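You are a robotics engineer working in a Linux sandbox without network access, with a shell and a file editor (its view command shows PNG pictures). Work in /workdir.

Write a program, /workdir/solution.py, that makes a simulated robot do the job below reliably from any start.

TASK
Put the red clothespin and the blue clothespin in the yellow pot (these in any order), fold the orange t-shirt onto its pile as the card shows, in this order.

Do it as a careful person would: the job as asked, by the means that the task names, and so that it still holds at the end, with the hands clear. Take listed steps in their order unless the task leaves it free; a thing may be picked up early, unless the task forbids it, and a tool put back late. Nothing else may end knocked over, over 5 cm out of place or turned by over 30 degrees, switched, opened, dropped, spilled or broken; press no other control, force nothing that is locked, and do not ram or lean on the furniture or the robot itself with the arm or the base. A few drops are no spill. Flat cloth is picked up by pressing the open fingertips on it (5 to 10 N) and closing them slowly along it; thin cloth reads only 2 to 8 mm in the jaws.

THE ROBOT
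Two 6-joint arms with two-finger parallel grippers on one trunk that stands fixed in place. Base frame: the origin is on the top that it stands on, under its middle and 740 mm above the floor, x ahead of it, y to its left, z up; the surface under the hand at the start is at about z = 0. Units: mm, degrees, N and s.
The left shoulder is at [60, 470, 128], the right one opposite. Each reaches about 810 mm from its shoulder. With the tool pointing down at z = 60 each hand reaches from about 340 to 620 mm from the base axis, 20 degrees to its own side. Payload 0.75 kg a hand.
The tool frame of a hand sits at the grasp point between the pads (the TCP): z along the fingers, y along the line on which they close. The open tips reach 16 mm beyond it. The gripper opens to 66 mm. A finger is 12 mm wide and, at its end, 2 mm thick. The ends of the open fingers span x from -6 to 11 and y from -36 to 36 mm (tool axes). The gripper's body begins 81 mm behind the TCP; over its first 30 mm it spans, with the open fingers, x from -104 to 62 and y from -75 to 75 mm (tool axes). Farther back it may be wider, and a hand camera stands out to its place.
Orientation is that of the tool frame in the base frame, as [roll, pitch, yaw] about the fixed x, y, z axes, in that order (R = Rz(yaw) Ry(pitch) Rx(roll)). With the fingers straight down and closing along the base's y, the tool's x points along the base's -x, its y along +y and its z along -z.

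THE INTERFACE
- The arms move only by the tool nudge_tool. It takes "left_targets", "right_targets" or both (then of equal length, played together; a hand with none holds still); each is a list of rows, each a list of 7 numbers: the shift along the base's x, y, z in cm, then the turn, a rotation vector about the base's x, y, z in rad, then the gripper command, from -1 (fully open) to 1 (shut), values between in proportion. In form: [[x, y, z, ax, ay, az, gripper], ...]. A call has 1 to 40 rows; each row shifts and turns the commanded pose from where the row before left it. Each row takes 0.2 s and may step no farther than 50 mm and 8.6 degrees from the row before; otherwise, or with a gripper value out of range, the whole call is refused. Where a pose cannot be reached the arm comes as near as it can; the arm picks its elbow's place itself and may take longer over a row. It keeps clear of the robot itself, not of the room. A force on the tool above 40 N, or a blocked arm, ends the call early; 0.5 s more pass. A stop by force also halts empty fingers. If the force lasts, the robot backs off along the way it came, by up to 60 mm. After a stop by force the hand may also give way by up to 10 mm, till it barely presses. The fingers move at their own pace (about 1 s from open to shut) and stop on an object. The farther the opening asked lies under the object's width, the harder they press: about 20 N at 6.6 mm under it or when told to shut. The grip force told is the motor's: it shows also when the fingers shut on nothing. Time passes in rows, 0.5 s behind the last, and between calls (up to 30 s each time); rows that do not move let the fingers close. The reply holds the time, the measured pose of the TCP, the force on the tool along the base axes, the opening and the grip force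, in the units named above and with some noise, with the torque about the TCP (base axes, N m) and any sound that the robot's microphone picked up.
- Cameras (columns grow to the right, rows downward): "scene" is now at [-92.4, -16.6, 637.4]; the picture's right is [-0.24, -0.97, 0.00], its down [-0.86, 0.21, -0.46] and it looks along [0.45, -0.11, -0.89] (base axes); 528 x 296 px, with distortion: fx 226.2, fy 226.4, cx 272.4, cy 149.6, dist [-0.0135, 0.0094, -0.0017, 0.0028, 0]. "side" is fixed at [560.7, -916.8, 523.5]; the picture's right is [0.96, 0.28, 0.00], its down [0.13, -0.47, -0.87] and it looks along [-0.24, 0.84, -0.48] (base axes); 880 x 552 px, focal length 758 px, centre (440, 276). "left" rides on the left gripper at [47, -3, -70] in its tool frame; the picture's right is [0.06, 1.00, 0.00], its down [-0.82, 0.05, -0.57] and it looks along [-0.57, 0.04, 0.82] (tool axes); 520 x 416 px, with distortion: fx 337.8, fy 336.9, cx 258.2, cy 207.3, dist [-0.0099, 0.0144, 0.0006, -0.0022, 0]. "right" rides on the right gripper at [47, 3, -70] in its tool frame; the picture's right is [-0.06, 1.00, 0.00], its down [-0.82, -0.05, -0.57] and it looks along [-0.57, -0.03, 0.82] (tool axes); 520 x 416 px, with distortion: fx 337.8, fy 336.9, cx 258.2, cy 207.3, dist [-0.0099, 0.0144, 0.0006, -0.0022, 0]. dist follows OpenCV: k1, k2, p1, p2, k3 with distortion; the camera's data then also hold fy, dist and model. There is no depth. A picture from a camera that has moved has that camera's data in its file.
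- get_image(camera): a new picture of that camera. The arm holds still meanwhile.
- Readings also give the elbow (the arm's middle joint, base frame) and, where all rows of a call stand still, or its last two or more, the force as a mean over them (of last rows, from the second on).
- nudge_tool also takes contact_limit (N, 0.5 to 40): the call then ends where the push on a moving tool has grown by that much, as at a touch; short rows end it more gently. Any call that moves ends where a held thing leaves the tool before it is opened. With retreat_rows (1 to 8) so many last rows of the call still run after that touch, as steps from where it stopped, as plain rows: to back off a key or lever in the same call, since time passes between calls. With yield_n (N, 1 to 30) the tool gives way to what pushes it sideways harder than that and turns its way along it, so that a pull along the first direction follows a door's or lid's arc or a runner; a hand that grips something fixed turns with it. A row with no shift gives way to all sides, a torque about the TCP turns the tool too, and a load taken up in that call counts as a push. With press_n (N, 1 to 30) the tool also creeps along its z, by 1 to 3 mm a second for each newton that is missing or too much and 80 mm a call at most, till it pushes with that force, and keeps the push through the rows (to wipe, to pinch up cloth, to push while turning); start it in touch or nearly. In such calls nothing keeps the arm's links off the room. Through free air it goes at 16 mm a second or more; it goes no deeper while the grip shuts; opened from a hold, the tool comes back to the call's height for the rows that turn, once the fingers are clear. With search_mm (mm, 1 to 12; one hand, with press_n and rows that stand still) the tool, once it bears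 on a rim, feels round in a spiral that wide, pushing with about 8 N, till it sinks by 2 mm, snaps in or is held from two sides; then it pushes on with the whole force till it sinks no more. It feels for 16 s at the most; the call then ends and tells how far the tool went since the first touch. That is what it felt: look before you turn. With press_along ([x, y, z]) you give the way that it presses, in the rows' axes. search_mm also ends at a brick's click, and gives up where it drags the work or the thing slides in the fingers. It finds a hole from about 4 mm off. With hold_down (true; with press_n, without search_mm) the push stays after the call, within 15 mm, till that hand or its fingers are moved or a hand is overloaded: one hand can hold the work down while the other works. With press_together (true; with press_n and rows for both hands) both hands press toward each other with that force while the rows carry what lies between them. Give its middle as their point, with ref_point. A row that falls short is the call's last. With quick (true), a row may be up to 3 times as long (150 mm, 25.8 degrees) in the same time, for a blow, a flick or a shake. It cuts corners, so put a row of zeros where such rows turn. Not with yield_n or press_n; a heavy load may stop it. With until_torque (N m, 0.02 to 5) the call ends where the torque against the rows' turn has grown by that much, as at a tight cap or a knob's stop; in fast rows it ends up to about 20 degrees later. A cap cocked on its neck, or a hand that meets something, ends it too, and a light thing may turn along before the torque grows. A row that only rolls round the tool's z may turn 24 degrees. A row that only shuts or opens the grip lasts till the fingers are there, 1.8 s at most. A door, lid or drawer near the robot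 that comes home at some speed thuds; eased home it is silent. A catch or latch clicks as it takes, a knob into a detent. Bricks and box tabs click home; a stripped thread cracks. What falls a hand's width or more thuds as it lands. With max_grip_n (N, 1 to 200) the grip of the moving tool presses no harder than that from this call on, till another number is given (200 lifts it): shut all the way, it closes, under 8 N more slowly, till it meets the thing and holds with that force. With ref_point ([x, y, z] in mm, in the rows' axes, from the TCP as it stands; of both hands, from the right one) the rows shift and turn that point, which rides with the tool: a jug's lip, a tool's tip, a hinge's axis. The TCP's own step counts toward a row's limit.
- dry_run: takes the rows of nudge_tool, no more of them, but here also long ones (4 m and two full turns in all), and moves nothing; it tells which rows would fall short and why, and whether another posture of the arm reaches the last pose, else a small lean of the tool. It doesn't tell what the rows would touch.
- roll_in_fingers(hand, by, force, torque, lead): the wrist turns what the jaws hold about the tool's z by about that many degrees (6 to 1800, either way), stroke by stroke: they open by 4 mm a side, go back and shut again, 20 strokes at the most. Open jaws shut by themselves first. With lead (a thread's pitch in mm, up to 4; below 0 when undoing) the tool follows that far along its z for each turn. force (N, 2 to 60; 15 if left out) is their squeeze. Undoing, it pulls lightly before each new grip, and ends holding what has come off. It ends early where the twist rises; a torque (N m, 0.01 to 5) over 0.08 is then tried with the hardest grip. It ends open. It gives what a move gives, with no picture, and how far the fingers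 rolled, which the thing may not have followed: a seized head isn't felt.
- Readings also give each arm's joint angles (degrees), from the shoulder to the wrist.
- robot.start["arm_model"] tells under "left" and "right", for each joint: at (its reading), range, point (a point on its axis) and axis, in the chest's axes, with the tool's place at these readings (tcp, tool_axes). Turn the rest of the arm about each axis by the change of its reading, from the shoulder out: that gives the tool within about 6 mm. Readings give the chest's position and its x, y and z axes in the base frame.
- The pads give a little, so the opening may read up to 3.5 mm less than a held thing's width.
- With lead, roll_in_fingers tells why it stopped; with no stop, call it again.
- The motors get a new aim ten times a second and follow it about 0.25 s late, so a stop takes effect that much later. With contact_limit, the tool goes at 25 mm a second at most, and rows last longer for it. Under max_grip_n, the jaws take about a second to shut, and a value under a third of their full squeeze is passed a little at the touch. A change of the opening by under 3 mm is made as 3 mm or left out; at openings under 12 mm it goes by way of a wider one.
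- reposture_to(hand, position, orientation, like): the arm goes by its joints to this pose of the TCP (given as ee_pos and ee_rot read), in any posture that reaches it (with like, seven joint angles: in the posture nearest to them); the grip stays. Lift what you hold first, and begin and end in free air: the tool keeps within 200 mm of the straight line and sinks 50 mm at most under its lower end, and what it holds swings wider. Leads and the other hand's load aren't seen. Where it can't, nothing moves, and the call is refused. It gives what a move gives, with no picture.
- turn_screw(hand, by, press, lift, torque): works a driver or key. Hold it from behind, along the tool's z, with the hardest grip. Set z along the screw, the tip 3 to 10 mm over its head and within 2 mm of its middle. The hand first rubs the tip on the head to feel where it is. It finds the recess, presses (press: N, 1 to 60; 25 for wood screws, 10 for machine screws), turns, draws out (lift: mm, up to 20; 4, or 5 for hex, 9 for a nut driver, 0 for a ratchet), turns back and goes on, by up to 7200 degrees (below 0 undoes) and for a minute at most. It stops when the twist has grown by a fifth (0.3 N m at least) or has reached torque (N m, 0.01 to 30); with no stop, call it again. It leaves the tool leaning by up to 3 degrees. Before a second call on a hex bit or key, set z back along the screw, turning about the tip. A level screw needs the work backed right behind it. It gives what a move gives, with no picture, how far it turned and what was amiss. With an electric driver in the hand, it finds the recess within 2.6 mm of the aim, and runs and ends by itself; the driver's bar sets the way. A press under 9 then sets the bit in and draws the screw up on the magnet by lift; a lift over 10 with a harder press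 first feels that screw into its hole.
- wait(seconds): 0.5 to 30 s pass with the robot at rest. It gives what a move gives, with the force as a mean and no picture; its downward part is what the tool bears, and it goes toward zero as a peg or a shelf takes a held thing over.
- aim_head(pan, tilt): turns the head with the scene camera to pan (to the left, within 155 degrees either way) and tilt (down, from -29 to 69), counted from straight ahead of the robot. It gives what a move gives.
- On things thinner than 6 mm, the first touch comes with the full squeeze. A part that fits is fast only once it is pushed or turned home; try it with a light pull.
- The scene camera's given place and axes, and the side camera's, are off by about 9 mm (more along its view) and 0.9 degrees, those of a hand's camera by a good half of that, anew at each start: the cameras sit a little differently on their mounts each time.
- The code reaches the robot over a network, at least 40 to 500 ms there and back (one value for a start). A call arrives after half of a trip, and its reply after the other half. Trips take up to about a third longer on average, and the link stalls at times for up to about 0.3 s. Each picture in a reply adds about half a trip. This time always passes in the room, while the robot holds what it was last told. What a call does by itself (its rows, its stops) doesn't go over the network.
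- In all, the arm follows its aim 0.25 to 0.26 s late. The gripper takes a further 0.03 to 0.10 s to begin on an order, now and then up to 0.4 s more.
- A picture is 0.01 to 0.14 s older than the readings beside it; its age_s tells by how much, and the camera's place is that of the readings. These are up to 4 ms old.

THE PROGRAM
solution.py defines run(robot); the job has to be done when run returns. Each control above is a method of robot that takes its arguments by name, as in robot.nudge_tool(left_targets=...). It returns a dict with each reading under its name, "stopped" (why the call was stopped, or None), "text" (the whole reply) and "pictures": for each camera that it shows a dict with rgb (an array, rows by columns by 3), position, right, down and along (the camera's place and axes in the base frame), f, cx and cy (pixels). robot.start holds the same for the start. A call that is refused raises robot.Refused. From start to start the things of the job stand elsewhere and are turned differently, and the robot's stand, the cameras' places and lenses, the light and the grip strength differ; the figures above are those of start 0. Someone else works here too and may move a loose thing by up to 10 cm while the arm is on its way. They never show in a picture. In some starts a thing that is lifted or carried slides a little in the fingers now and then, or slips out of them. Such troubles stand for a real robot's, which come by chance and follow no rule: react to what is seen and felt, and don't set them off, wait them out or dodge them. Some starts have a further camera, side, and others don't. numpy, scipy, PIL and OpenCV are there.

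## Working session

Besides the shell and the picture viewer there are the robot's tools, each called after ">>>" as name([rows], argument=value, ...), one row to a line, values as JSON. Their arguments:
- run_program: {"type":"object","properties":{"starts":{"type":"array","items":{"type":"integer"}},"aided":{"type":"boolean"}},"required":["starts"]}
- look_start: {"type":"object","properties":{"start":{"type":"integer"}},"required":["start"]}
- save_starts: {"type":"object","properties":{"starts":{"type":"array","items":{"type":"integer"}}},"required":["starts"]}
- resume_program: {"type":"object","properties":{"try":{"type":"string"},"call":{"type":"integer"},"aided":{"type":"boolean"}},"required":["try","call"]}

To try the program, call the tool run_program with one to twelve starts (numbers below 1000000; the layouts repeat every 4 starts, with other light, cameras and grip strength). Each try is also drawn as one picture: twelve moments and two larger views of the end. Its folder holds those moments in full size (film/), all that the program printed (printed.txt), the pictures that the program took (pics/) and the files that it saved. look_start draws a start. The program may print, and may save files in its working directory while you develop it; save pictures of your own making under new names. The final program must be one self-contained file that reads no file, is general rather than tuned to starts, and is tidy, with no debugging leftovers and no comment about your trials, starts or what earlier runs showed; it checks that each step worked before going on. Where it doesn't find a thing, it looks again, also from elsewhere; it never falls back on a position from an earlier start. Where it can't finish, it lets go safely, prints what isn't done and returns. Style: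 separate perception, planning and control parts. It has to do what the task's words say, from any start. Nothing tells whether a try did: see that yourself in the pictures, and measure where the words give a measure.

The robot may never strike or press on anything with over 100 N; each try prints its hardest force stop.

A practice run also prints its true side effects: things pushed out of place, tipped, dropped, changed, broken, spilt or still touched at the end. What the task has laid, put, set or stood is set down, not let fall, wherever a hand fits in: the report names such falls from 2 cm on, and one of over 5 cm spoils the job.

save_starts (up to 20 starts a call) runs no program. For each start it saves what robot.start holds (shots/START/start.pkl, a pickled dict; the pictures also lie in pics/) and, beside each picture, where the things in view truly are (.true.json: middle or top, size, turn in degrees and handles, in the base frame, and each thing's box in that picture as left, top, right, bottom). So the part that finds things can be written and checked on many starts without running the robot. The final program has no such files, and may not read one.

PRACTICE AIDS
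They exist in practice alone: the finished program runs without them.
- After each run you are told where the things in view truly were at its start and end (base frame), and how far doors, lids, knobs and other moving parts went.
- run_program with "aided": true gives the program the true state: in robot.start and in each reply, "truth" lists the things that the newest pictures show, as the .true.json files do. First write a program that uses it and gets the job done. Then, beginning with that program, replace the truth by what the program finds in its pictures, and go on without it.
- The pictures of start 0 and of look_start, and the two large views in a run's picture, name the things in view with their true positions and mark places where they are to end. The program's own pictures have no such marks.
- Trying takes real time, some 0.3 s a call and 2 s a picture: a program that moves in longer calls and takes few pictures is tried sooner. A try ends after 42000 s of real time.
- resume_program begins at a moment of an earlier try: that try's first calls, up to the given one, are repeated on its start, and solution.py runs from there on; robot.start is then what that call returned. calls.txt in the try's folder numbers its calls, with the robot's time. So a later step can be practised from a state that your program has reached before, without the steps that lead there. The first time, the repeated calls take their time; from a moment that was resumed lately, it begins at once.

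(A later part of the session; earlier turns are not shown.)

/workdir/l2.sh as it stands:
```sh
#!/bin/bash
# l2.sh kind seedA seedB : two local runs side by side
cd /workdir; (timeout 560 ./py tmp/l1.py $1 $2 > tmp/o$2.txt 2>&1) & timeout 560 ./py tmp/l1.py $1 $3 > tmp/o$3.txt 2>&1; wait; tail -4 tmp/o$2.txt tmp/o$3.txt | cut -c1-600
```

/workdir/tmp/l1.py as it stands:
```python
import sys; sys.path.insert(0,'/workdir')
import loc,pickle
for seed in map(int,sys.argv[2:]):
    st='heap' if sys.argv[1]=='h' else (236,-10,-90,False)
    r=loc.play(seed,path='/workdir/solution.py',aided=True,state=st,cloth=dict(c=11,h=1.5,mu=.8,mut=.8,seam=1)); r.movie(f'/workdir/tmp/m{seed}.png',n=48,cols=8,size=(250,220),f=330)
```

```bash
cd /workdir; sed -i 's/tail -4/tail -n 4/' l2.sh; cat loc.py; ls sim; wc -l sim/*; time ./l2.sh f 0 3; cat loc/0/log.txt | cut -c1-250
```

```text
import sys,os,time,importlib.util
os.environ['OMP_NUM_THREADS']=os.environ['OPENBLAS_NUM_THREADS']='1'
sys.path.insert(0,'/workdir/sim')
import robot as RB, cloth as C, numpy as np, cv2
def load(path='/workdir/solution.py'):
    sp=importlib.util.spec_from_file_location('sol',path); m=importlib.util.module_from_spec(sp); sp.loader.exec_module(m); return m
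def play(seed,path='/workdir/solution.py',fn='run',**kw):
    out=f'/workdir/loc/{seed}'; r=RB.Robot(seed,out=out,**kw); os.chdir(out); t=time.time(); m=load(path)
    try: getattr(m,fn)(r)
    finally: os.chdir('/workdir')
    print(seed,'sim %.0f real %.0f'%(r.t,time.time()-t),r.warn[:8]); return r
if __name__=='__main__':
    for s in sys.argv[1:]: play(int(s),aided=True).movie(f'/workdir/tmp/m{s}.png')
cloth.py
jit.py
mesh.py
render.py
robot.py
  208 sim/cloth.py
  183 sim/jit.py
   39 sim/mesh.py
   58 sim/render.py
  206 sim/robot.py
  694 total
==> tmp/o0.txt <==
0 sim 544 real 308 [(17.9, 'left presses hard'), (17.9, 'right presses hard'), (18.0, 'left presses hard'), (18.0, 'right presses hard'), (18.0, 'left presses hard'), (18.0, 'right presses hard'), (18.0, 'left presses hard'), (18.0, 'right presses hard')]

==> tmp/o3.txt <==
3 sim 417 real 157 [(16.7, 'left presses hard'), (16.7, 'right presses hard'), (16.8, 'left presses hard'), (16.8, 'right presses hard'), (16.8, 'left presses hard'), (16.8, 'right presses hard'), (16.8, 'left presses hard'), (16.8, 'right presses hard')]
#10 t14 r0 camera [4,-1,2] 4 res 0.4
#13 t14 r0 fit 1489 o[235,203] up-89 ar-ar+cu-cu+he-he+ne-ne+sh-sh+si-si+sl-sl+ mask144116 T[[391,202],[81,202],[-12,-113],[484,-113],[236,-214]] open 1.00 top 2
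#13 t14 r0 pinch {l:G([378,188] y-89 g44) r:G([419,-146] y70 g44)}
#16 t22 r0 pinched l [378,188,5] e[0,0,0] g1.8 | r [419,-146,3] e[0,0,0] g3.6
#18 t31 r0 let go l [94,182,16] e[0,0,0] g1.8 | r [68,-156,16] e[0,0,0] g3.6
#21 t35 r0 fit 1122 o[202,196] up-88 ar+cu+he-he+ne-ne+sh-sh+si+sl+ mask135056 T[[86,186],[357,198],[455,-116],[69,-146],[208,-220]] open 0.94 top 40
#21 t35 r0 flat False ((-125 155) (-149 157) (-156 154) (-180 244))
#21 t35 r0 pinch {l:G([346,184] y-88 g44) r:G([393,-149] y71 g44)}
#24 t42 r0 pinched l [346,184,5] e[0,0,0] g3.6 | r [393,-149,3] e[0,0,0] g3.6
#26 t51 r0 let go l [94,182,16] e[0,0,0] g3.6 | r [68,-156,16] e[0,0,0] g3.6
#29 t55 r0 fit 1012 o[201,199] up-87 he-he+ne-ne+sh-sh+si-si+sl+ mask136112 T[[357,202],[47,192],[75,-150],[429,-105],[217,-217]] open 0.93 top 33
#29 t55 r0 flat False ((-154 156) (-156 155) (-155 157) (-181 222))
#29 t55 r0 pinch {l:G([345,188] y-87 g44)}
#32 t62 r0 pinched l [345,188,5] e[0,0,0] g3.6
#35 t66 r0 hang 510 l [385,-35,540] e[0,0,0] g3.6 T[[391,-32],[344,6],[329,-55],[473,28],[442,-62]] open 0.09 top 551
#37 t69 r0 pinch {r:G([354,-47] y29 g50)}
#40 t76 r0 pinched l [140,150,275] e[0,0,0] g3.6 | r [354,-46,6] e[0,0,0] g2.7
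#42 t85 r0 let go l [135,229,16] e[0,0,0] g3.6 | r [135,-228,16] e[0,0,0] g2.7
#45 t89 r0 fit 201 o[103,140] up-53 cu-sl- mask79040 T[[140,217],[319,49],[216,-203],[321,-36],[174,-210]] open 0.53 top 40
#46 t94 r0 pinch {r:G([254,-46] y65 g44)}
#49 t99 r0 pinched r [254,-46,6] e[0,0,0] g6.3
#52 t103 r0 hang 266 r [385,35,540] e[0,0,0] g6.3 T[[475,52],[443,49],[458,28],[425,9],[396,-16]] open 0.12 top 592
#54 t107 r0 pinch {l:G([301,-18] y-59 g50)}
#60 t119 r0 pinched l [301,-18,2] e[0,0,0] g1.8 | r [140,-150,60] e[0,0,0] g6.3
#61 t121 r0 let go l [301,-18,132] e[0,0,0] g1.8 | r [140,-150,60] e[0,0,0] g6.3
#65 t128 r0 hang 528 l [385,-35,540] e[0,0,0] g1.8 T[[367,-16],[333,23],[389,-19],[351,71],[394,-33]] open 0.10 top 539
#67 t131 r0 pinch {r:G([281,14] y57 g50)}
#70 t138 r0 pinched l [140,150,290] e[0,0,0] g1.8 | r [281,14,8] e[0,0,0] g1.8
#72 t146 r0 let go l [135,229,16] e[0,0,0] g1.8 | r [135,-228,16] e[0,0,0] g1.8
#75 t151 r0 fit 404 o[-134,-6] up1 ar-ne+sh-sh+sl- mask61364 T[[118,206],[268,21],[182,-241],[281,-18],[171,-205]] open 0.39 top 56
#76 t155 r0 pinch {r:G([234,-40] y67 g44)}
#79 t160 r0 pinched r [234,-40,10] e[0,0,0] g5.4
#82 t164 r0 hang 256 r [385,35,540] e[0,0,0] g5.4 T[[419,152],[429,53],[439,43],[394,38],[391,-8]] open 0.12 top 588
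#84 t168 r0 pinch {l:G([260,33] y-33 g50)}
#87 t176 r1 pinched l [260,33,2] e[0,0,0] g1.8 | r [140,-150,60] e[0,0,0] g5.4
#88 t177 r1 let go l [260,33,132] e[0,0,0] g1.8 | r [140,-150,60] e[0,0,0] g5.4
#92 t184 r1 hang 398 l [385,-35,540] e[0,0,0] g1.8 T[[390,-23],[319,-24],[353,-145],[351,17],[401,-41]] open 0.12 top 539
#94 t187 r1 pinch {r:G([400,-101] y32 g50)}
#97 t194 r1 pinched l [140,150,163] e[0,0,0] g1.8 | r [400,-101,3] e[0,0,0] g1.8
#98 t196 r1 let go l [140,150,163] e[0,0,0] g1.8 | r [400,-101,133] e[0,0,0] g1.8
#102 t202 r1 hang 436 r [385,35,540] e[0,0,0] g1.8 T[[350,96],[373,-2],[384,-42],[448,13],[428,7]] open 0.10 top 547
#104 t206 r1 pinch {l:G([318,69] y-63 g50)}
#107 t213 r1 pinched l [318,69,8] e[0,0,0] g1.8 | r [140,-150,201] e[0,0,0] g1.8
#109 t221 r1 let go l [135,224,16] e[0,0,0] g1.8 | r [135,-224,16] e[0,0,0] g1.8
#112 t225 r1 fit 157 o[127,-207] up54 cu+ mask52084 T[[137,221],[240,61],[218,-190],[237,-16],[189,-158]] open 0.34 top 59
#116 t234 r1 hang 348 r [385,35,540] e[0,0,0] g3.6 T[[271,75],[342,109],[459,-30],[402,45],[349,-21]] open 0.15 top 550
#118 t238 r1 pinch {l:G([258,11] y-31 g50)}
#121 t245 r1 pinched l [258,11,4] e[0,0,0] g4.5 | r [140,-150,113] e[0,0,0] g3.6
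#122 t246 r1 let go l [258,11,134] e[0,0,0] g4.5 | r [140,-150,113] e[0,0,0] g3.6
#126 t253 r1 hang 364 l [385,-35,540] e[0,0,0] g4.5 T[[441,49],[389,26],[294,-104],[363,10],[372,-44]] open 0.13 top 552
#128 t257 r1 pinch {r:G([292,-18] y46 g50)}
#131 t264 r1 pinched l [140,150,129] e[0,0,0] g4.5 | r [292,-18,3] e[0,0,0] g4.5
#132 t265 r1 let go l [140,150,129] e[0,0,0] g4.5 | r [292,-18,133] e[0,0,0] g4.5
#136 t272 r1 hang 354 r [385,35,540] e[0,0,0] g4.5 T[[383,87],[372,41],[407,-26],[419,61],[376,30]] open 0.10 top 559
#138 t276 r1 pinch {l:G([357,28] y-53 g50)}
#147 t294 r1 >> trouble: the fingers found no cloth
#147 t294 r1 RECOVER l [357,28,2] e[0,0,0] g0.0 | r [140,-150,119] e[0,0,0] g4.5
#150 t301 r1 let go r [220,-30,40] e[0,0,0] g4.5
#153 t306 r1 fit 261 o[383,-348] up117 ne-ne+sh- mask27980 T[[331,32],[282,0],[100,-54],[193,-75],[150,-6]] open 0.17 top 113
#157 t314 r1 hang 202 r [385,35,540] e[0,0,0] g1.8 T[[479,15],[432,37],[334,81],[393,25],[303,21]] open 0.13 top 578
#159 t318 r1 pinch {l:G([254,-45] y-61 g50)}
#162 t326 r2 pinched l [254,-45,3] e[0,0,0] g1.8 | r [140,-150,60] e[0,0,0] g1.8
#163 t327 r2 let go l [254,-45,133] e[0,0,0] g1.8 | r [140,-150,60] e[0,0,0] g1.8
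#167 t334 r2 hang 272 l [385,-35,540] e[0,0,0] g1.8 T[[427,-27],[412,-25],[353,-13],[399,24],[322,-16]] open 0.08 top 551
#169 t338 r2 pinch {r:G([380,8] y65 g50)}
#172 t346 r2 pinched l [140,150,60] e[0,0,0] g1.8 | r [380,8,1] e[0,0,0] g1.8
#173 t347 r2 let go l [140,150,60] e[0,0,0] g1.8 | r [380,8,130] e[0,0,0] g1.8
#177 t354 r2 hang 376 r [385,35,540] e[0,0,0] g1.8 T[[365,36],[358,33],[346,15],[392,53],[387,-26]] open 0.07 top 542
#179 t358 r2 pinch {l:G([242,-69] y-35 g50)}
#182 t365 r2 pinched l [242,-69,10] e[0,0,0] g3.6 | r [140,-150,141] e[0,0,0] g1.8
#183 t366 r2 let go l [242,-69,140] e[0,0,0] g3.6 | r [140,-150,141] e[0,0,0] g1.8
#187 t373 r2 hang 290 l [385,-35,540] e[0,0,0] g3.6 T[[371,-57],[394,-43],[384,-16],[339,-15],[350,-76]] open 0.07 top 554
#189 t378 r2 pinch {r:G([276,-17] y34 g50)}
#192 t385 r2 pinched l [140,150,60] e[0,0,0] g3.6 | r [276,-17,4] e[0,0,0] g2.7
#193 t386 r2 let go l [140,150,60] e[0,0,0] g3.6 | r [276,-17,134] e[0,0,0] g2.7
#197 t393 r2 hang 298 r [385,35,540] e[0,0,0] g2.7 T[[384,0],[359,42],[318,37],[384,74],[390,0]] open 0.06 top 551
#199 t397 r2 pinch {l:G([260,-22] y-25 g50)}
#203 t405 r2 pinched l [260,-22,21] e[0,0,0] g3.6 | r [140,-150,63] e[0,0,0] g2.7
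#204 t406 r2 let go l [260,-22,151] e[0,0,0] g3.6 | r [140,-150,63] e[0,0,0] g2.7
#208 t413 r2 hang 248 l [385,-35,540] e[0,0,0] g3.6 T[[346,-67],[387,-53],[390,-39],[340,-7],[334,-66]] open 0.06 top 549
#210 t418 r2 pinch {r:G([331,118] y55 g50)}
#219 t436 r3 >> trouble: the fingers found no cloth
#219 t436 r3 RECOVER l [140,150,60] e[0,0,0] g3.6 | r [331,118,0] e[0,0,0] g0.0
#222 t444 r3 let go l [220,30,40] e[0,0,0] g3.6
#225 t448 r3 fit 240 o[597,-28] up-171 ar-cu-sl- mask16292 T[[306,107],[255,111],[212,24],[225,34],[243,-9]] open 0.10 top 85
#229 t456 r3 hang 0 r [385,35,540] e[0,0,0] g10.8 T[[470,37],[432,40],[356,31],[393,64],[410,48]] open 0.07 top 610
#231 t461 r3 >> trouble: the lowest tip lies out of reach
#231 t461 r3 RECOVER r [140,-150,60] e[0,0,0] g10.8
#234 t466 r3 let go r [220,-30,40] e[0,0,0] g10.8
#237 t470 r3 fit 238 o[533,-227] up168 ar-sl- mask15812 T[[303,-14],[260,18],[182,-59],[211,-39],[225,-71]] open 0.09 top 80
#241 t478 r3 hang 0 r [385,35,540] e[0,0,0] g16.2 T[[461,37],[434,43],[356,43],[390,62],[417,50]] open 0.07 top 604
#243 t483 r3 >> trouble: the lowest tip lies out of reach
#243 t483 r3 RECOVER r [140,-150,60] e[0,0,0] g16.2
#246 t488 r3 let go r [220,-30,40] e[0,0,0] g16.2
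#249 t492 r3 fit 208 o[559,48] up163 ar+cu+ mask13852 T[[284,-30],[257,15],[180,-57],[212,-25],[226,-52]] open 0.08 top 80
#253 t501 r4 hang 0 r [385,35,540] e[0,0,0] g15.3 T[[447,29],[419,45],[367,34],[387,64],[404,41]] open 0.06 top 606
#255 t505 r4 >> trouble: the lowest tip lies out of reach
#255 t505 r4 RECOVER r [140,-150,60] e[0,0,0] g15.3
#258 t511 r4 let go r [220,-30,40] e[0,0,0] g15.3
#261 t515 r4 fit 220 o[-53,174] up-5 ar-cu-sl- mask12324 T[[278,-18],[243,20],[186,-58],[214,-21],[231,-48]] open 0.08 top 83
#265 t523 r4 hang 0 r [385,35,540] e[0,0,0] g15.3 T[[447,47],[394,69],[390,26],[389,58],[421,40]] open 0.05 top 605
#275 t535 r4 >> trouble: the t-shirt is not in sight
#275 t535 r4 RECOVER r [140,-150,60] e[0,0,0] g15.3
#278 t540 r5 let go r [220,-30,40] e[0,0,0] g15.3
#280 t544 r5 >> Not done: the t-shirt is not folded on its pile
real	5m11.906s
user	7m46.991s
sys	0m2.469s
```

```bash
cd /workdir; cat sim/robot.py | cut -c1-260; cat loc/3/log.txt | head -40 | cut -c1-220
```

```text
"""Stand-in for the robot with my own cloth model."""
import sys,os,math,pickle,time
sys.path[:0]=[os.path.dirname(__file__),'/workdir/src']
import numpy as np, cv2
from scipy.spatial.transform import Rotation as Rot
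import cloth as C, render as RD
from control_old import joints,SHOULDER,orient,about,UP,HANDS,compass,point
FZ=np.array([15,10,5,0,-6,-12,-19,-26,-34,-42,-50,-60.]); FP=np.array([(x,s,z) for s in(-1,1) for x in(-4.5,4.5) for z in FZ]+[(0,s*2,z) for s in (-1,1) for z in FZ[3:]])
LAY=[(520,(298,400,88),(259,-334,101)),(520,(318,414,73),(251,-377,71)),(520,(369,414,82),(251,-357,81)),(470,(334,453,93),(180,-294,83))]
class Hand: pass
class Robot:
    class Refused(Exception): pass
    def __init__(s,seed=0,state='heap',aided=False,out=None,cloth=None,noise=1.):
        s.rng=r=np.random.default_rng(seed); s.t=0; s.out=out; s.n=0; s.aided=aided; s.warn=[]; s.lat=r.uniform(.05,.5); s.film=[]; s.nextf=0; s.noise=noise
        if out: os.makedirs(out,exist_ok=True); os.system(f'rm -f {out}/*')
        s.edge,s.pile,s.pot=LAY[seed%4]; s.pile=list(s.pile); C.PAR[5]=s.edge; C.params(**(cloth or {})); C.KON[:]=0; C.NP[0]=0; C.ACC[:]=0
        s.pan,s.tilt=r.uniform(-30,5),r.uniform(50,65); s.f=r.uniform(190,255); s.light=(r.uniform(-.5,.5),r.uniform(-.5,.5),1)
        s.err={c:(r.normal(0,4*noise if c=='scene' else 2*noise,3),Rot.from_rotvec(r.normal(0,np.radians(.55 if c=='scene' else .3)*noise,3)).as_matrix()) for c in ('scene',)+HANDS}
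        s.h={}
        for k,n in enumerate(HANDS):
            h=s.h[n]=Hand(); h.cp=np.array([300.,430*(1-2*k),300]); h.cR=orient(); h.cg=66.; h.p=h.cp.copy(); h.R=h.cR.copy(); h.g=66.; h.pins=[]; h.tips=[]; h.k=k*128; h.floor=0
            h.dp=r.normal(0,2.5*noise,3); h.dR=Rot.from_rotvec(r.normal(0,np.radians(1.8)*noise,3)).as_matrix(); h.layers=0; h.touch=False; h.stop=0
        C.NBOX[0]=0
        if isinstance(state,str) and state=='heap': s.heap()
        elif isinstance(state,tuple): C.flat(*state)
        else: C.X[:C.N,:3]=state; C.V[:]=0; C.NPREV[:]=0
        C.NBOX[0]=4
        s.setbox(0,(*s.pile[:2],21),about(UP,s.pile[2]),(94,114,21),.7); s.setbox(1,(*s.pot[:2],20),about(UP,s.pot[2]),(55,55,20),.4)
        s.push(); C.X[C.N:]=C.KT; s.still=0; s.advance(.2)
        s.start=s.reply(); s.start['pictures']={c:s.image(c,False) for c in ('scene',)}
    def heap(s):
        r=s.rng; C.PAR[5]=2000; C.flat(600,0,r.uniform(0,360),r.random()<.5); k=r.integers(C.N); C.PI[0]=k; C.PB[0]=(1,0,0,1); C.NP[0]=1; C.P1[0]=C.X[k]
        for i in range(220):
            C.P0[0]=C.P1[0]
            if i<70: C.P1[0,2]+=8
            elif i>100: C.P1[0,2]-=4; C.P1[0,:2]+=1.5*compass(i*9)
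            C.J.run(4)
        C.NP[0]=0; C.J.run(150); C.X[:C.N,:2]+=np.array([s.edge-200,r.uniform(-20,60)])-C.X[:C.N,:2].mean(0); C.PAR[5]=s.edge
    def setbox(s,k,c,R,half,mu):
        C.BOX[k,0]=(*c,mu); C.BOX[k,1:4,:3]=R.T; C.BOX[k,4]=(*half,(np.linalg.norm(half)+3)**2)
    def true(s,h): return h.p+h.dp,h.dR@h.R
    def surface(s,xy):
        q=about(UP,-s.pile[2])[:2,:2]@(xy-np.array(s.pile[:2]))
        return 42. if abs(q[0])<94 and abs(q[1])<114 else (0. if xy[0]<s.edge else -700)
    def tipsw(s,h):
        p,R=s.true(h); return [p+R@[0,k*(h.g/2+1),16] for k in(-1,1)]
    def clearance(s,h):
        out=[]
        for q in s.tipsw(h):
            z=s.surface(q[:2]); t,b=C.hits((q[0],q[1],z+40),(0,0,-1),41); out.append(q[2]-z-(len(t)*C.PAR[0] if not h.pins else 0))
        return out
    def push(s):
        n=0
        for j,h in enumerate(s.h.values()):
            p,R=s.true(h); L=FP.copy(); L[:,1]=np.sign(FP[:,1])*(h.g/2+1+(abs(FP[:,1])>1)*(16-FP[:,2])*.18)
            C.KT[h.k:h.k+len(L),:3]=p+L@R.T; on=np.ones(len(L),bool)
            if h.tips or h.pins: on=FP[:,2]<(-15 if h.pins else 8)
            for k in(-1,1):
                a=p+R@[0,k*(h.g/2+1+76*.18),-60]; b=p+R@[0,k*(h.g/2+1),15]; t,bb=C.hits(a,(b-a)/np.linalg.norm(b-a),np.linalg.norm(b-a))
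                if len(t): on&=~((np.sign(FP[:,1])==k)&(FP[:,2]>bb[:,3].min()-60-12))
            C.KON[h.k:h.k+len(L)]=on; s.setbox(2+j,p+R@[-10,0,-121],R,(45,75,40),.3)
            for pins,slide in((h.pins,0),(h.tips,1)):
                for t,b,l,k,z in pins:
                    if n>=C.MAXP: break
                    q=p+R@(l+[0,k*(h.g/2),0])
                    if slide: q[2]=z
                    C.PI[n]=C.T[t]; C.PB[n]=(*b,.8); C.P0[n,:3]=C.X[C.T[t],:3].T@b if not hasattr(h,'prev') else h.prev.get((t,b[0]),C.X[C.T[t],:3].T@b); C.P1[n,:3]=q; n+=1
                    h.__dict__.setdefault('prev',{})[(t,b[0])]=q
        C.NP[0]=n
    def rays(s,h,zs=(14,9,4,-2,-8,-14)):
        p,R=s.true(h); out=[]; most=0
        for x in(-5,0,5):
            for z in zs:
                t,b=C.hits(p+R@[x,-h.g/2-1.5,z],R[:,1],h.g+3); most=max(most,len(t))
                out+=[(tt,bb[:3].astype(float),np.array([x,bb[3]-h.g/2-1.5,z]),0,0) for tt,bb in zip(t,b)]
        return out,most
    def fingers(s,h,dt):
        if h.cg<h.g-.05 and not h.pins:
            cl=s.clearance(h)
            for k,q,c in zip((-1,1),s.tipsw(h),cl):
                if c<2.5 and h.touch and not any(t[3]==k for t in h.tips):
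                    p,R=s.true(h)
                    for x in(-4,4):
                        o=q+R[:,0]*x; z=s.surface(q[:2]); t,b=C.hits((o[0],o[1],z+30),(0,0,-1),31)
                        for tt,bb in zip(t,b):
                            w=C.X[C.T[tt],:3].T@bb[:3]; h.tips.append((tt,bb[:3].astype(float),R.T@(w-p)-[0,k*h.g/2,0],k,w[2]))
            if h.tips:
                p,R=s.true(h); l=(C.X[:C.N,:3]-p)@R; C.ACC[:,2]=np.where((abs(l[:,1])<h.g/2-4)&(abs(l[:,0])<25)&(l[:,2]>0)&(h.g>15),40000,C.ACC[:,2])
            h.g=max(h.cg,h.g-70*dt)
            if h.g<30:
                pins,n=s.rays(h)
                if (n or h.tips) and h.g<=max(n,2)*C.PAR[0]*1.05+2:
                    p,R=s.true(h); h.pins=pins[::max(1,len(pins)//50)]+[(t,b,R.T@(C.X[C.T[t],:3].T@b-p),0,0) for t,b,*_ in h.tips]; h.tips=[]; h.layers=max(n,2); h.prev={}
        elif h.cg>h.g+.05:
            h.g=min(h.cg,h.g+70*dt); h.pins=[]; h.tips=[]; h.prev={}
    def advance(s,T,press=()):
        dt=.02
        for _ in range(int(round(T/dt))):
            C.ACC[:]=0; busy=False
            for n,h in s.h.items():
                a=1-math.exp(-dt/.15); old=h.p.copy(); g=h.g
                if n in press:
                    c=min(s.clearance(h))
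                    if c>0 and h.cg>=h.g-.05: h.cp=h.cp-UP*20*dt
                h.p=h.p+(h.cp-h.p)*a; h.R=Rot.from_rotvec(Rot.from_matrix(h.cR@h.R.T).as_rotvec()*a).as_matrix()@h.R
                if h.p[2]<110:
                    c=min(s.clearance(h)) if not h.tips else min(q[2]-s.surface(q[:2]) for q in s.tipsw(h))-2*C.PAR[0]
                    h.touch=c<.8 or bool(h.tips)
                    if c<0: h.p[2]-=c
                    if h.p[2]-h.cp[2]>25: s.warning(n+' presses hard')
                else: h.touch=False
                if h.p[2]<40 and not h.pins:
                    A=about(UP,s.pile[2])[:2,:2]
                    for q in s.tipsw(h):
                        l=(q[:2]-np.array(s.pile[:2]))@A
                        if q[2]<25 and 80<abs(l[0])<97 and abs(l[1])<114:
                            d=(h.p-old)[:2]; k=d@A[:,0]*-np.sign(l[0])
                            if k>0:
                                d=d*min(1.5,(97-abs(l[0]))/k); s.pile[0]+=d[0]; s.pile[1]+=d[1]; s.setbox(0,(*s.pile[:2],21),about(UP,s.pile[2]),(94,114,21),.7)
                                if C.X[:C.N,2].mean()>35: C.X[:C.N,:2]+=d
                s.fingers(h,dt); busy|=np.linalg.norm(C.X[:C.N,:3]-h.p,axis=1).min()<130
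            s.push(); s.t+=dt
            s.still=0 if busy or np.abs(C.V[:C.N]).max()>15 else s.still+1
            if s.still<15: C.J.run(4)
            else: C.X[C.N:]=C.KT
            if s.out and s.t>=s.nextf and s.film is not None: s.film.append((s.t,C.X[:C.N,:3].copy(),s.things())); s.nextf=s.t+.49
    def warning(s,w):
        if not s.warn or s.warn[-1][1]!=w: s.warn.append((round(s.t,1),w))
    def nudge_tool(s,left_targets=None,right_targets=None,quick=False,press_n=None,contact_limit=None,**kw):
        rows={n:r for n,r in zip(HANDS,(left_targets,right_targets)) if r is not None}; L={len(r) for r in rows.values()}; assert len(L)==1 and max(L)<=40
        s.advance(s.lat/2); pr=tuple(rows) if press_n else (); text=''; stopped=None
        for i in range(max(L)):
            for n,r in rows.items():
                q=np.array(r[i]); k=3 if quick else 1; h=s.h[n]
                if np.linalg.norm(q[:3])>5*k or np.linalg.norm(q[3:6])>.1501*k or abs(q[6])>1: raise s.Refused(str(q))
                j=joints(n,h.cp+q[:3]*10,Rot.from_rotvec(q[3:6]).as_matrix()@h.cR)
                if j is None or j[1]>70 or j[1]<-104 or j[2]>178 or j[4]>126 or j[4]<9 or abs(j[3])>175 or abs(j[5])>175: s.warning(f'{n} joint limit {None if j is None else j.round()} at {h.cp.round()}'[:16] if s.warn and s.t-s.warn[-1][0]<1 else f'{n} joint 
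                h.cg=(1-q[6])*33
            for k in range(2):
                for n,r in rows.items(): h=s.h[n]; h.cp=h.cp+np.array(r[i][:3])*5; h.cR=Rot.from_rotvec(np.array(r[i][3:6])/2).as_matrix()@h.cR
                s.advance(.1,pr)
            if all(not np.any(np.abs(r[i][:6])>1e-9) for r in rows.values()):
                for k in range(16):
                    if all(s.h[n].pins or abs(s.h[n].g-s.h[n].cg)<.1 for n in rows): break
                    s.advance(.1,pr)
            s.collide()
        s.advance(.5,pr); s.advance(s.lat/2); s.n+=1
        for n in pr: s.h[n].cp=s.h[n].p.copy()
        return s.reply()
    def collide(s):
        B=[]
        for n,h in s.h.items():
            pts=h.p+np.array([(x,y,z) for x in(-104,-20,62) for y in(-75,0,75) for z in(-81,-111)]+[(0,0,z) for z in(0,-40,-150,-200)])@h.R.T; B.append(pts)
            if any(q[2]<s.surface(q[:2]) for q in pts): s.warning(n+' body hits table')
            e=s.elbow(n); w=h.p-200*h.R[:,2]; q=np.vstack([pts,e+(w-e)*np.linspace(0,1,8)[:,None]])
            if (np.hypot(q[:,0]+q[:,2]*.2,q[:,1])<np.where(q[:,2]<90,50,30)).any(): s.warning(n+' hits post')
        if np.linalg.norm(B[0][:,None]-B[1],axis=2).min()<35: s.warning('hands collide')
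    def elbow(s,n):
        h=s.h[n]; j=joints(n,h.p,h.R)
        if j is None: return (SHOULDER[n]+h.p-200*h.R[:,2])/2
        a=math.radians(j[1]+11.3); return SHOULDER[n]+306*point(compass(j[0])*math.sin(a),math.cos(a))
    def wait(s,seconds): s.advance(seconds+s.lat); s.n+=1; return s.reply()
    def aim_head(s,pan,tilt): s.pan,s.tilt=pan,tilt; s.advance(1.2); s.n+=1; return s.reply()
    def truth(s):
        X=C.X[:C.N,:3]; return [dict(name='orange t-shirt',centre=X.mean(0).round().tolist(),own_corners=X[C.KEYS[:4]].round().tolist(),neck=X[C.KEYS[4]].round().tolist(),top_z=float(X[:,2].max().round()),lies_open=round(cover(X),2))]
    def reply(s):
        r={'time_s':round(s.t,1),'stopped':None,'text':'','head pan, tilt':[s.pan,s.tilt],'pictures':{}}
        for n,h in s.h.items():
            r[n+'_ee_pos']=h.p.round(1).tolist(); r[n+'_ee_rot']=Rot.from_matrix(h.R).as_euler('xyz',degrees=True).tolist(); r[n+'_finger_gap']=.9*h.layers if h.pins else round(h.g,1); r[n+'_ft_force']=[0,0,0]
        if s.aided: r['truth']=s.truth()
        return r
    def things(s):
        K=(.2,.2,.2); o=[RD.box((s.edge-400,0,-15),np.eye(3),(400,600,15),(.85,.86,.87)),RD.box((*s.pile[:2],31),about(UP,s.pile[2]),(94,114,10),(.6,.8,.62)),RD.box((s.pile[0]-10,s.pile[1],10),about(UP,s.pile[2]-3),(94,114,10),(.25,.42,.6)),
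          RD.box((*s.pot[:2],20),about(UP,s.pot[2]),(55,55,20),(.95,.78,.15)),RD.beam((0,0,0),(-8,0,70),38,(.4,.4,.45)),RD.beam((0,0,0),(-110,0,520),16,(.3,.3,.4))]
        for n,h in s.h.items():
            p,R=s.true(h); e=s.elbow(n); w=p-200*R[:,2]
            o+=[RD.beam(SHOULDER[n]*[1,1,0],SHOULDER[n],70,K),RD.beam(SHOULDER[n],e,22,K),RD.beam(e,w,22,K),RD.box(p+R@[-8,0,-96],R,(30,75,15),K),RD.box(p+R@[-8,0,-150],R,(30,30,50),K)]
            for k in(-1,1):
                v,f,c=RD.box((0,0,0),np.eye(3),(1,1,1),K); v=np.array([(a*(6 if z>0 else 14),k*(h.g/2+(b>0)*(2 if z>0 else 25)),16 if z>0 else -81) for a,b,z in v]); o.append((p+v@R.T,f,c))
        return o
    def camera(s,c):
        if c=='scene':
            R=Rot.from_euler('ZY',[s.pan,s.tilt],degrees=True).as_matrix(); p=np.array([-160,0,716.9])+R@[102.7,0,25]; A=np.c_[-R[:,1],-R[:,2],R[:,0]]; k=dict(f=s.f,cx=266.,cy=149.); size=(528,296); tp,tA=p,A
        else:
            h=s.h[c]; g=1 if c=='left' else -1; A0=np.array([[.06*g,1,0],[-.82,.05*g,-.57],[-.57,.035*g,.82]]).T; u,_,vt=np.linalg.svd(A0); A0=u@vt; o=np.array([47,-3*g,-70.])
            p=h.p+h.R@o; A=h.R@A0; tp,tR=s.true(h); tp=tp+tR@o; tA=tR@A0; k=dict(f=337.8,cx=258.2,cy=207.3); size=(520,416)
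        mk=lambda p,A: dict(position=p,right=A[:,0],down=A[:,1],along=A[:,2],fy=k['f'],dist=np.zeros(5),age_s=.04,**k)
        return mk(p,A),mk(tp+s.err[c][0],s.err[c][1]@tA),size
    def image(s,c,save=True):
        cam,true,size=s.camera(c); cam['rgb']=RD.render(true,s.things(),s.light,s.rng,*size,ss=2 if c=='scene' else 1)
        if s.out and save: cv2.imwrite(f'{s.out}/{s.n:03d}_{c}.png',cam['rgb'][...,::-1])
        return cam
    def get_image(s,camera):
        s.advance(s.lat*1.5); s.n+=1; r={'stopped':None,'text':'taken','pictures':{camera:s.image(camera)} if camera!='side' else {'side':None}}
        if s.aided: r['truth']=s.truth()
        return r
    def movie(s,path,t0=0,t1=1e9,n=24,cols=6,eye=(950,-520,620),at=(280,0,170),size=(320,280),f=400):
        fr=[x for x in s.film if t0<=x[0]<=t1]; fr=[fr[int(i)] for i in np.linspace(0,len(fr)-1,n)]
        z=np.array(at,float)-eye; z/=np.linalg.norm(z); x=np.cross(z,UP); x/=np.linalg.norm(x); cam=dict(position=np.array(eye,float),right=x,down=np.cross(z,x),along=z,f=f,cx=size[0]/2,cy=size[1]/2); ims=[]
        for t,X,th in fr:
            im=RD.render(cam,th,s.light,s.rng,*size,X=X)[...,::-1].copy(); cv2.putText(im,'%.1f'%t,(3,14),0,.5,(0,255,255),1); ims.append(im)
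        cv2.imwrite(path,np.vstack([np.hstack(ims[i:i+cols]) for i in range(0,n,cols)]))
def cover(X):
    m=np.zeros((400,400),np.uint8); P=((X[:,:2]-X[:,:2].mean(0))/2+200).round().astype('i4')
    for t in P[C.T]: cv2.fillConvexPoly(m,t,1)
    return float(m.sum()*4/(C.area[C.PANEL==0].sum()*1.014))
#13 t14 r0 camera [-3,6,-3] 4 res 0.3
#16 t14 r0 fit 1496 o[235,201] up-89 ar-ar+cu-cu+he-he+ne-ne+sh-sh+si-si+sl-sl+ mask141468 T[[391,202],[81,202],[-12,-113],[484,-113],[236,-214]] open 1.00 top 2
#16 t14 r0 pinch {l:G([378,186] y-89 g44) r:G([418,-148] y70 g44)}
#19 t20 r0 pinched l [378,186,-2] e[0,0,0] g3.6 | r [418,-148,1] e[0,0,0] g3.6
#21 t28 r0 let go l [95,186,16] e[1,0,0] g3.6 | r [69,-152,16] e[1,0,0] g3.6
#24 t32 r0 fit 1048 o[188,203] up-87 ar+cu+he-he+ne-ne+sh-sh+si-si+sl+ mask130224 T[[34,199],[344,210],[448,-101],[141,-107],[203,-210]] open 0.92 top 26
#24 t32 r0 flat True ((-153 154) (-153 154) (-143 153) (-143 243))
#24 t32 r0 print True
#24 t32 r0 pinch {l:G([331,193] y-87 g44) r:G([384,-139] y72 g44)}
#27 t38 r0 pinched l [331,194,-2] e[0,0,0] g1.8 | r [384,-139,1] e[0,0,0] g2.7
#29 t46 r0 let go l [95,186,16] e[1,0,0] g1.8 | r [68,-152,16] e[0,0,0] g2.7
#32 t49 r0 fit 1000 o[188,188] up-87 ar+cu+he+ne-ne+sh-sh+si+sl-sl+ mask129016 T[[344,195],[37,150],[-9,-154],[450,-117],[205,-226]] open 0.91 top 35
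#32 t49 r0 flat False ((-136 153) (-140 155) (-125 154) (-203 244))
#32 t49 r0 pinch {l:G([332,178] y-87 g44) r:G([386,-154] y72 g44)}
#35 t55 r0 pinched l [332,178,-2] e[0,0,0] g2.7 | r [386,-154,1] e[0,0,0] g3.6
#37 t63 r0 let go l [95,186,16] e[1,0,0] g2.7 | r [69,-152,16] e[1,0,0] g3.6
#40 t66 r0 fit 488 o[175,364] up-97 ar+cu+si+sl+ mask88860 T[[189,430],[332,346],[379,18],[121,154],[133,19]] open 0.63 top 46
#40 t66 r0 flat False ((-2 154) (-45 157) (-111 156) (-56 245))
#40 t66 r0 pinch {l:G([317,333] y-51 g50) r:G([309,-7] y62 g44)}
#43 t72 r0 pinched l [317,333,-2] e[0,0,0] g1.8 | r [309,-7,0] e[0,0,0] g1.8
#45 t81 r0 let go l [95,186,16] e[1,0,0] g1.8 | r [68,-157,16] e[0,0,0] g1.8
#48 t84 r0 fit 1021 o[162,216] up-84 ar+cu+he-he+ne-ne+sh-sh+si+sl+ mask128232 T[[317,232],[13,202],[130,-120],[440,-74],[201,-195]] open 0.91 top 33
#48 t84 r0 flat True ((-147 152) (-141 154) (-133 155) (-143 246))
#48 t84 r0 print False
#48 t84 r0 pinch {l:G([32,185] y-84 g44) r:G([99,-112] y95 g36)}
#51 t90 r0 pinched l [32,185,-2] e[0,0,0] g1.8 | r [99,-112,4] e[0,0,0] g7.2
#52 t92 r0 let go l [127,195,16] e[0,0,0] g1.8 | r [181,-103,16] e[0,0,0] g7.2
#55 t95 r0 the near side ((-21 134) (-23 138) (-20 141) (-14 226) (-10 210) (-7 148)) T[[300,235],[264,219],[259,-99],[432,-68],[200,-177]] open 0.53 top 65
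#55 t95 r0 >> trouble: the near side did not fold in
#55 t95 r0 RECOVER 
#58 t97 r0 fit 706 o[144,212] up-82 ar+cu+he+ne+sh+si+sl+ mask73156 T[[300,235],[264,220],[262,-96],[432,-68],[200,-177]] open 0.53 top 64
#58 t97 r0 pinch {l:G([288,216] y-82 g44) r:G([372,-109] y78 g44)}
#61 t103 r0 pinched l [288,216,-2] e[0,0,0] g3.6 | r [372,-109,1] e[0,0,0] g3.6
#63 t111 r0 let go l [95,186,16] e[1,0,0] g3.6 | r [69,-152,16] e[1,0,0] g3.6
#66 t114 r0 fit 1027 o[188,207] up-87 ar+cu+he-he+ne-ne+sh-sh+si-si+sl+ mask131008 T[[32,200],[341,218],[402,-93],[130,-112],[210,-206]] open 0.92 top 33
#66 t114 r0 flat True ((-156 149) (-153 153) (-145 157) (-143 237))
#66 t114 r0 print True
#66 t114 r0 pinch {l:G([332,197] y-87 g44) r:G([384,-135] y72 g44)}
#69 t120 r0 pinched l [332,197,-2] e[0,0,0] g3.6 | r [384,-135,1] e[0,0,0] g1.8
#71 t128 r0 let go l [95,186,16] e[1,0,0] g3.6 | r [69,-152,16] e[1,0,0] g1.8
```

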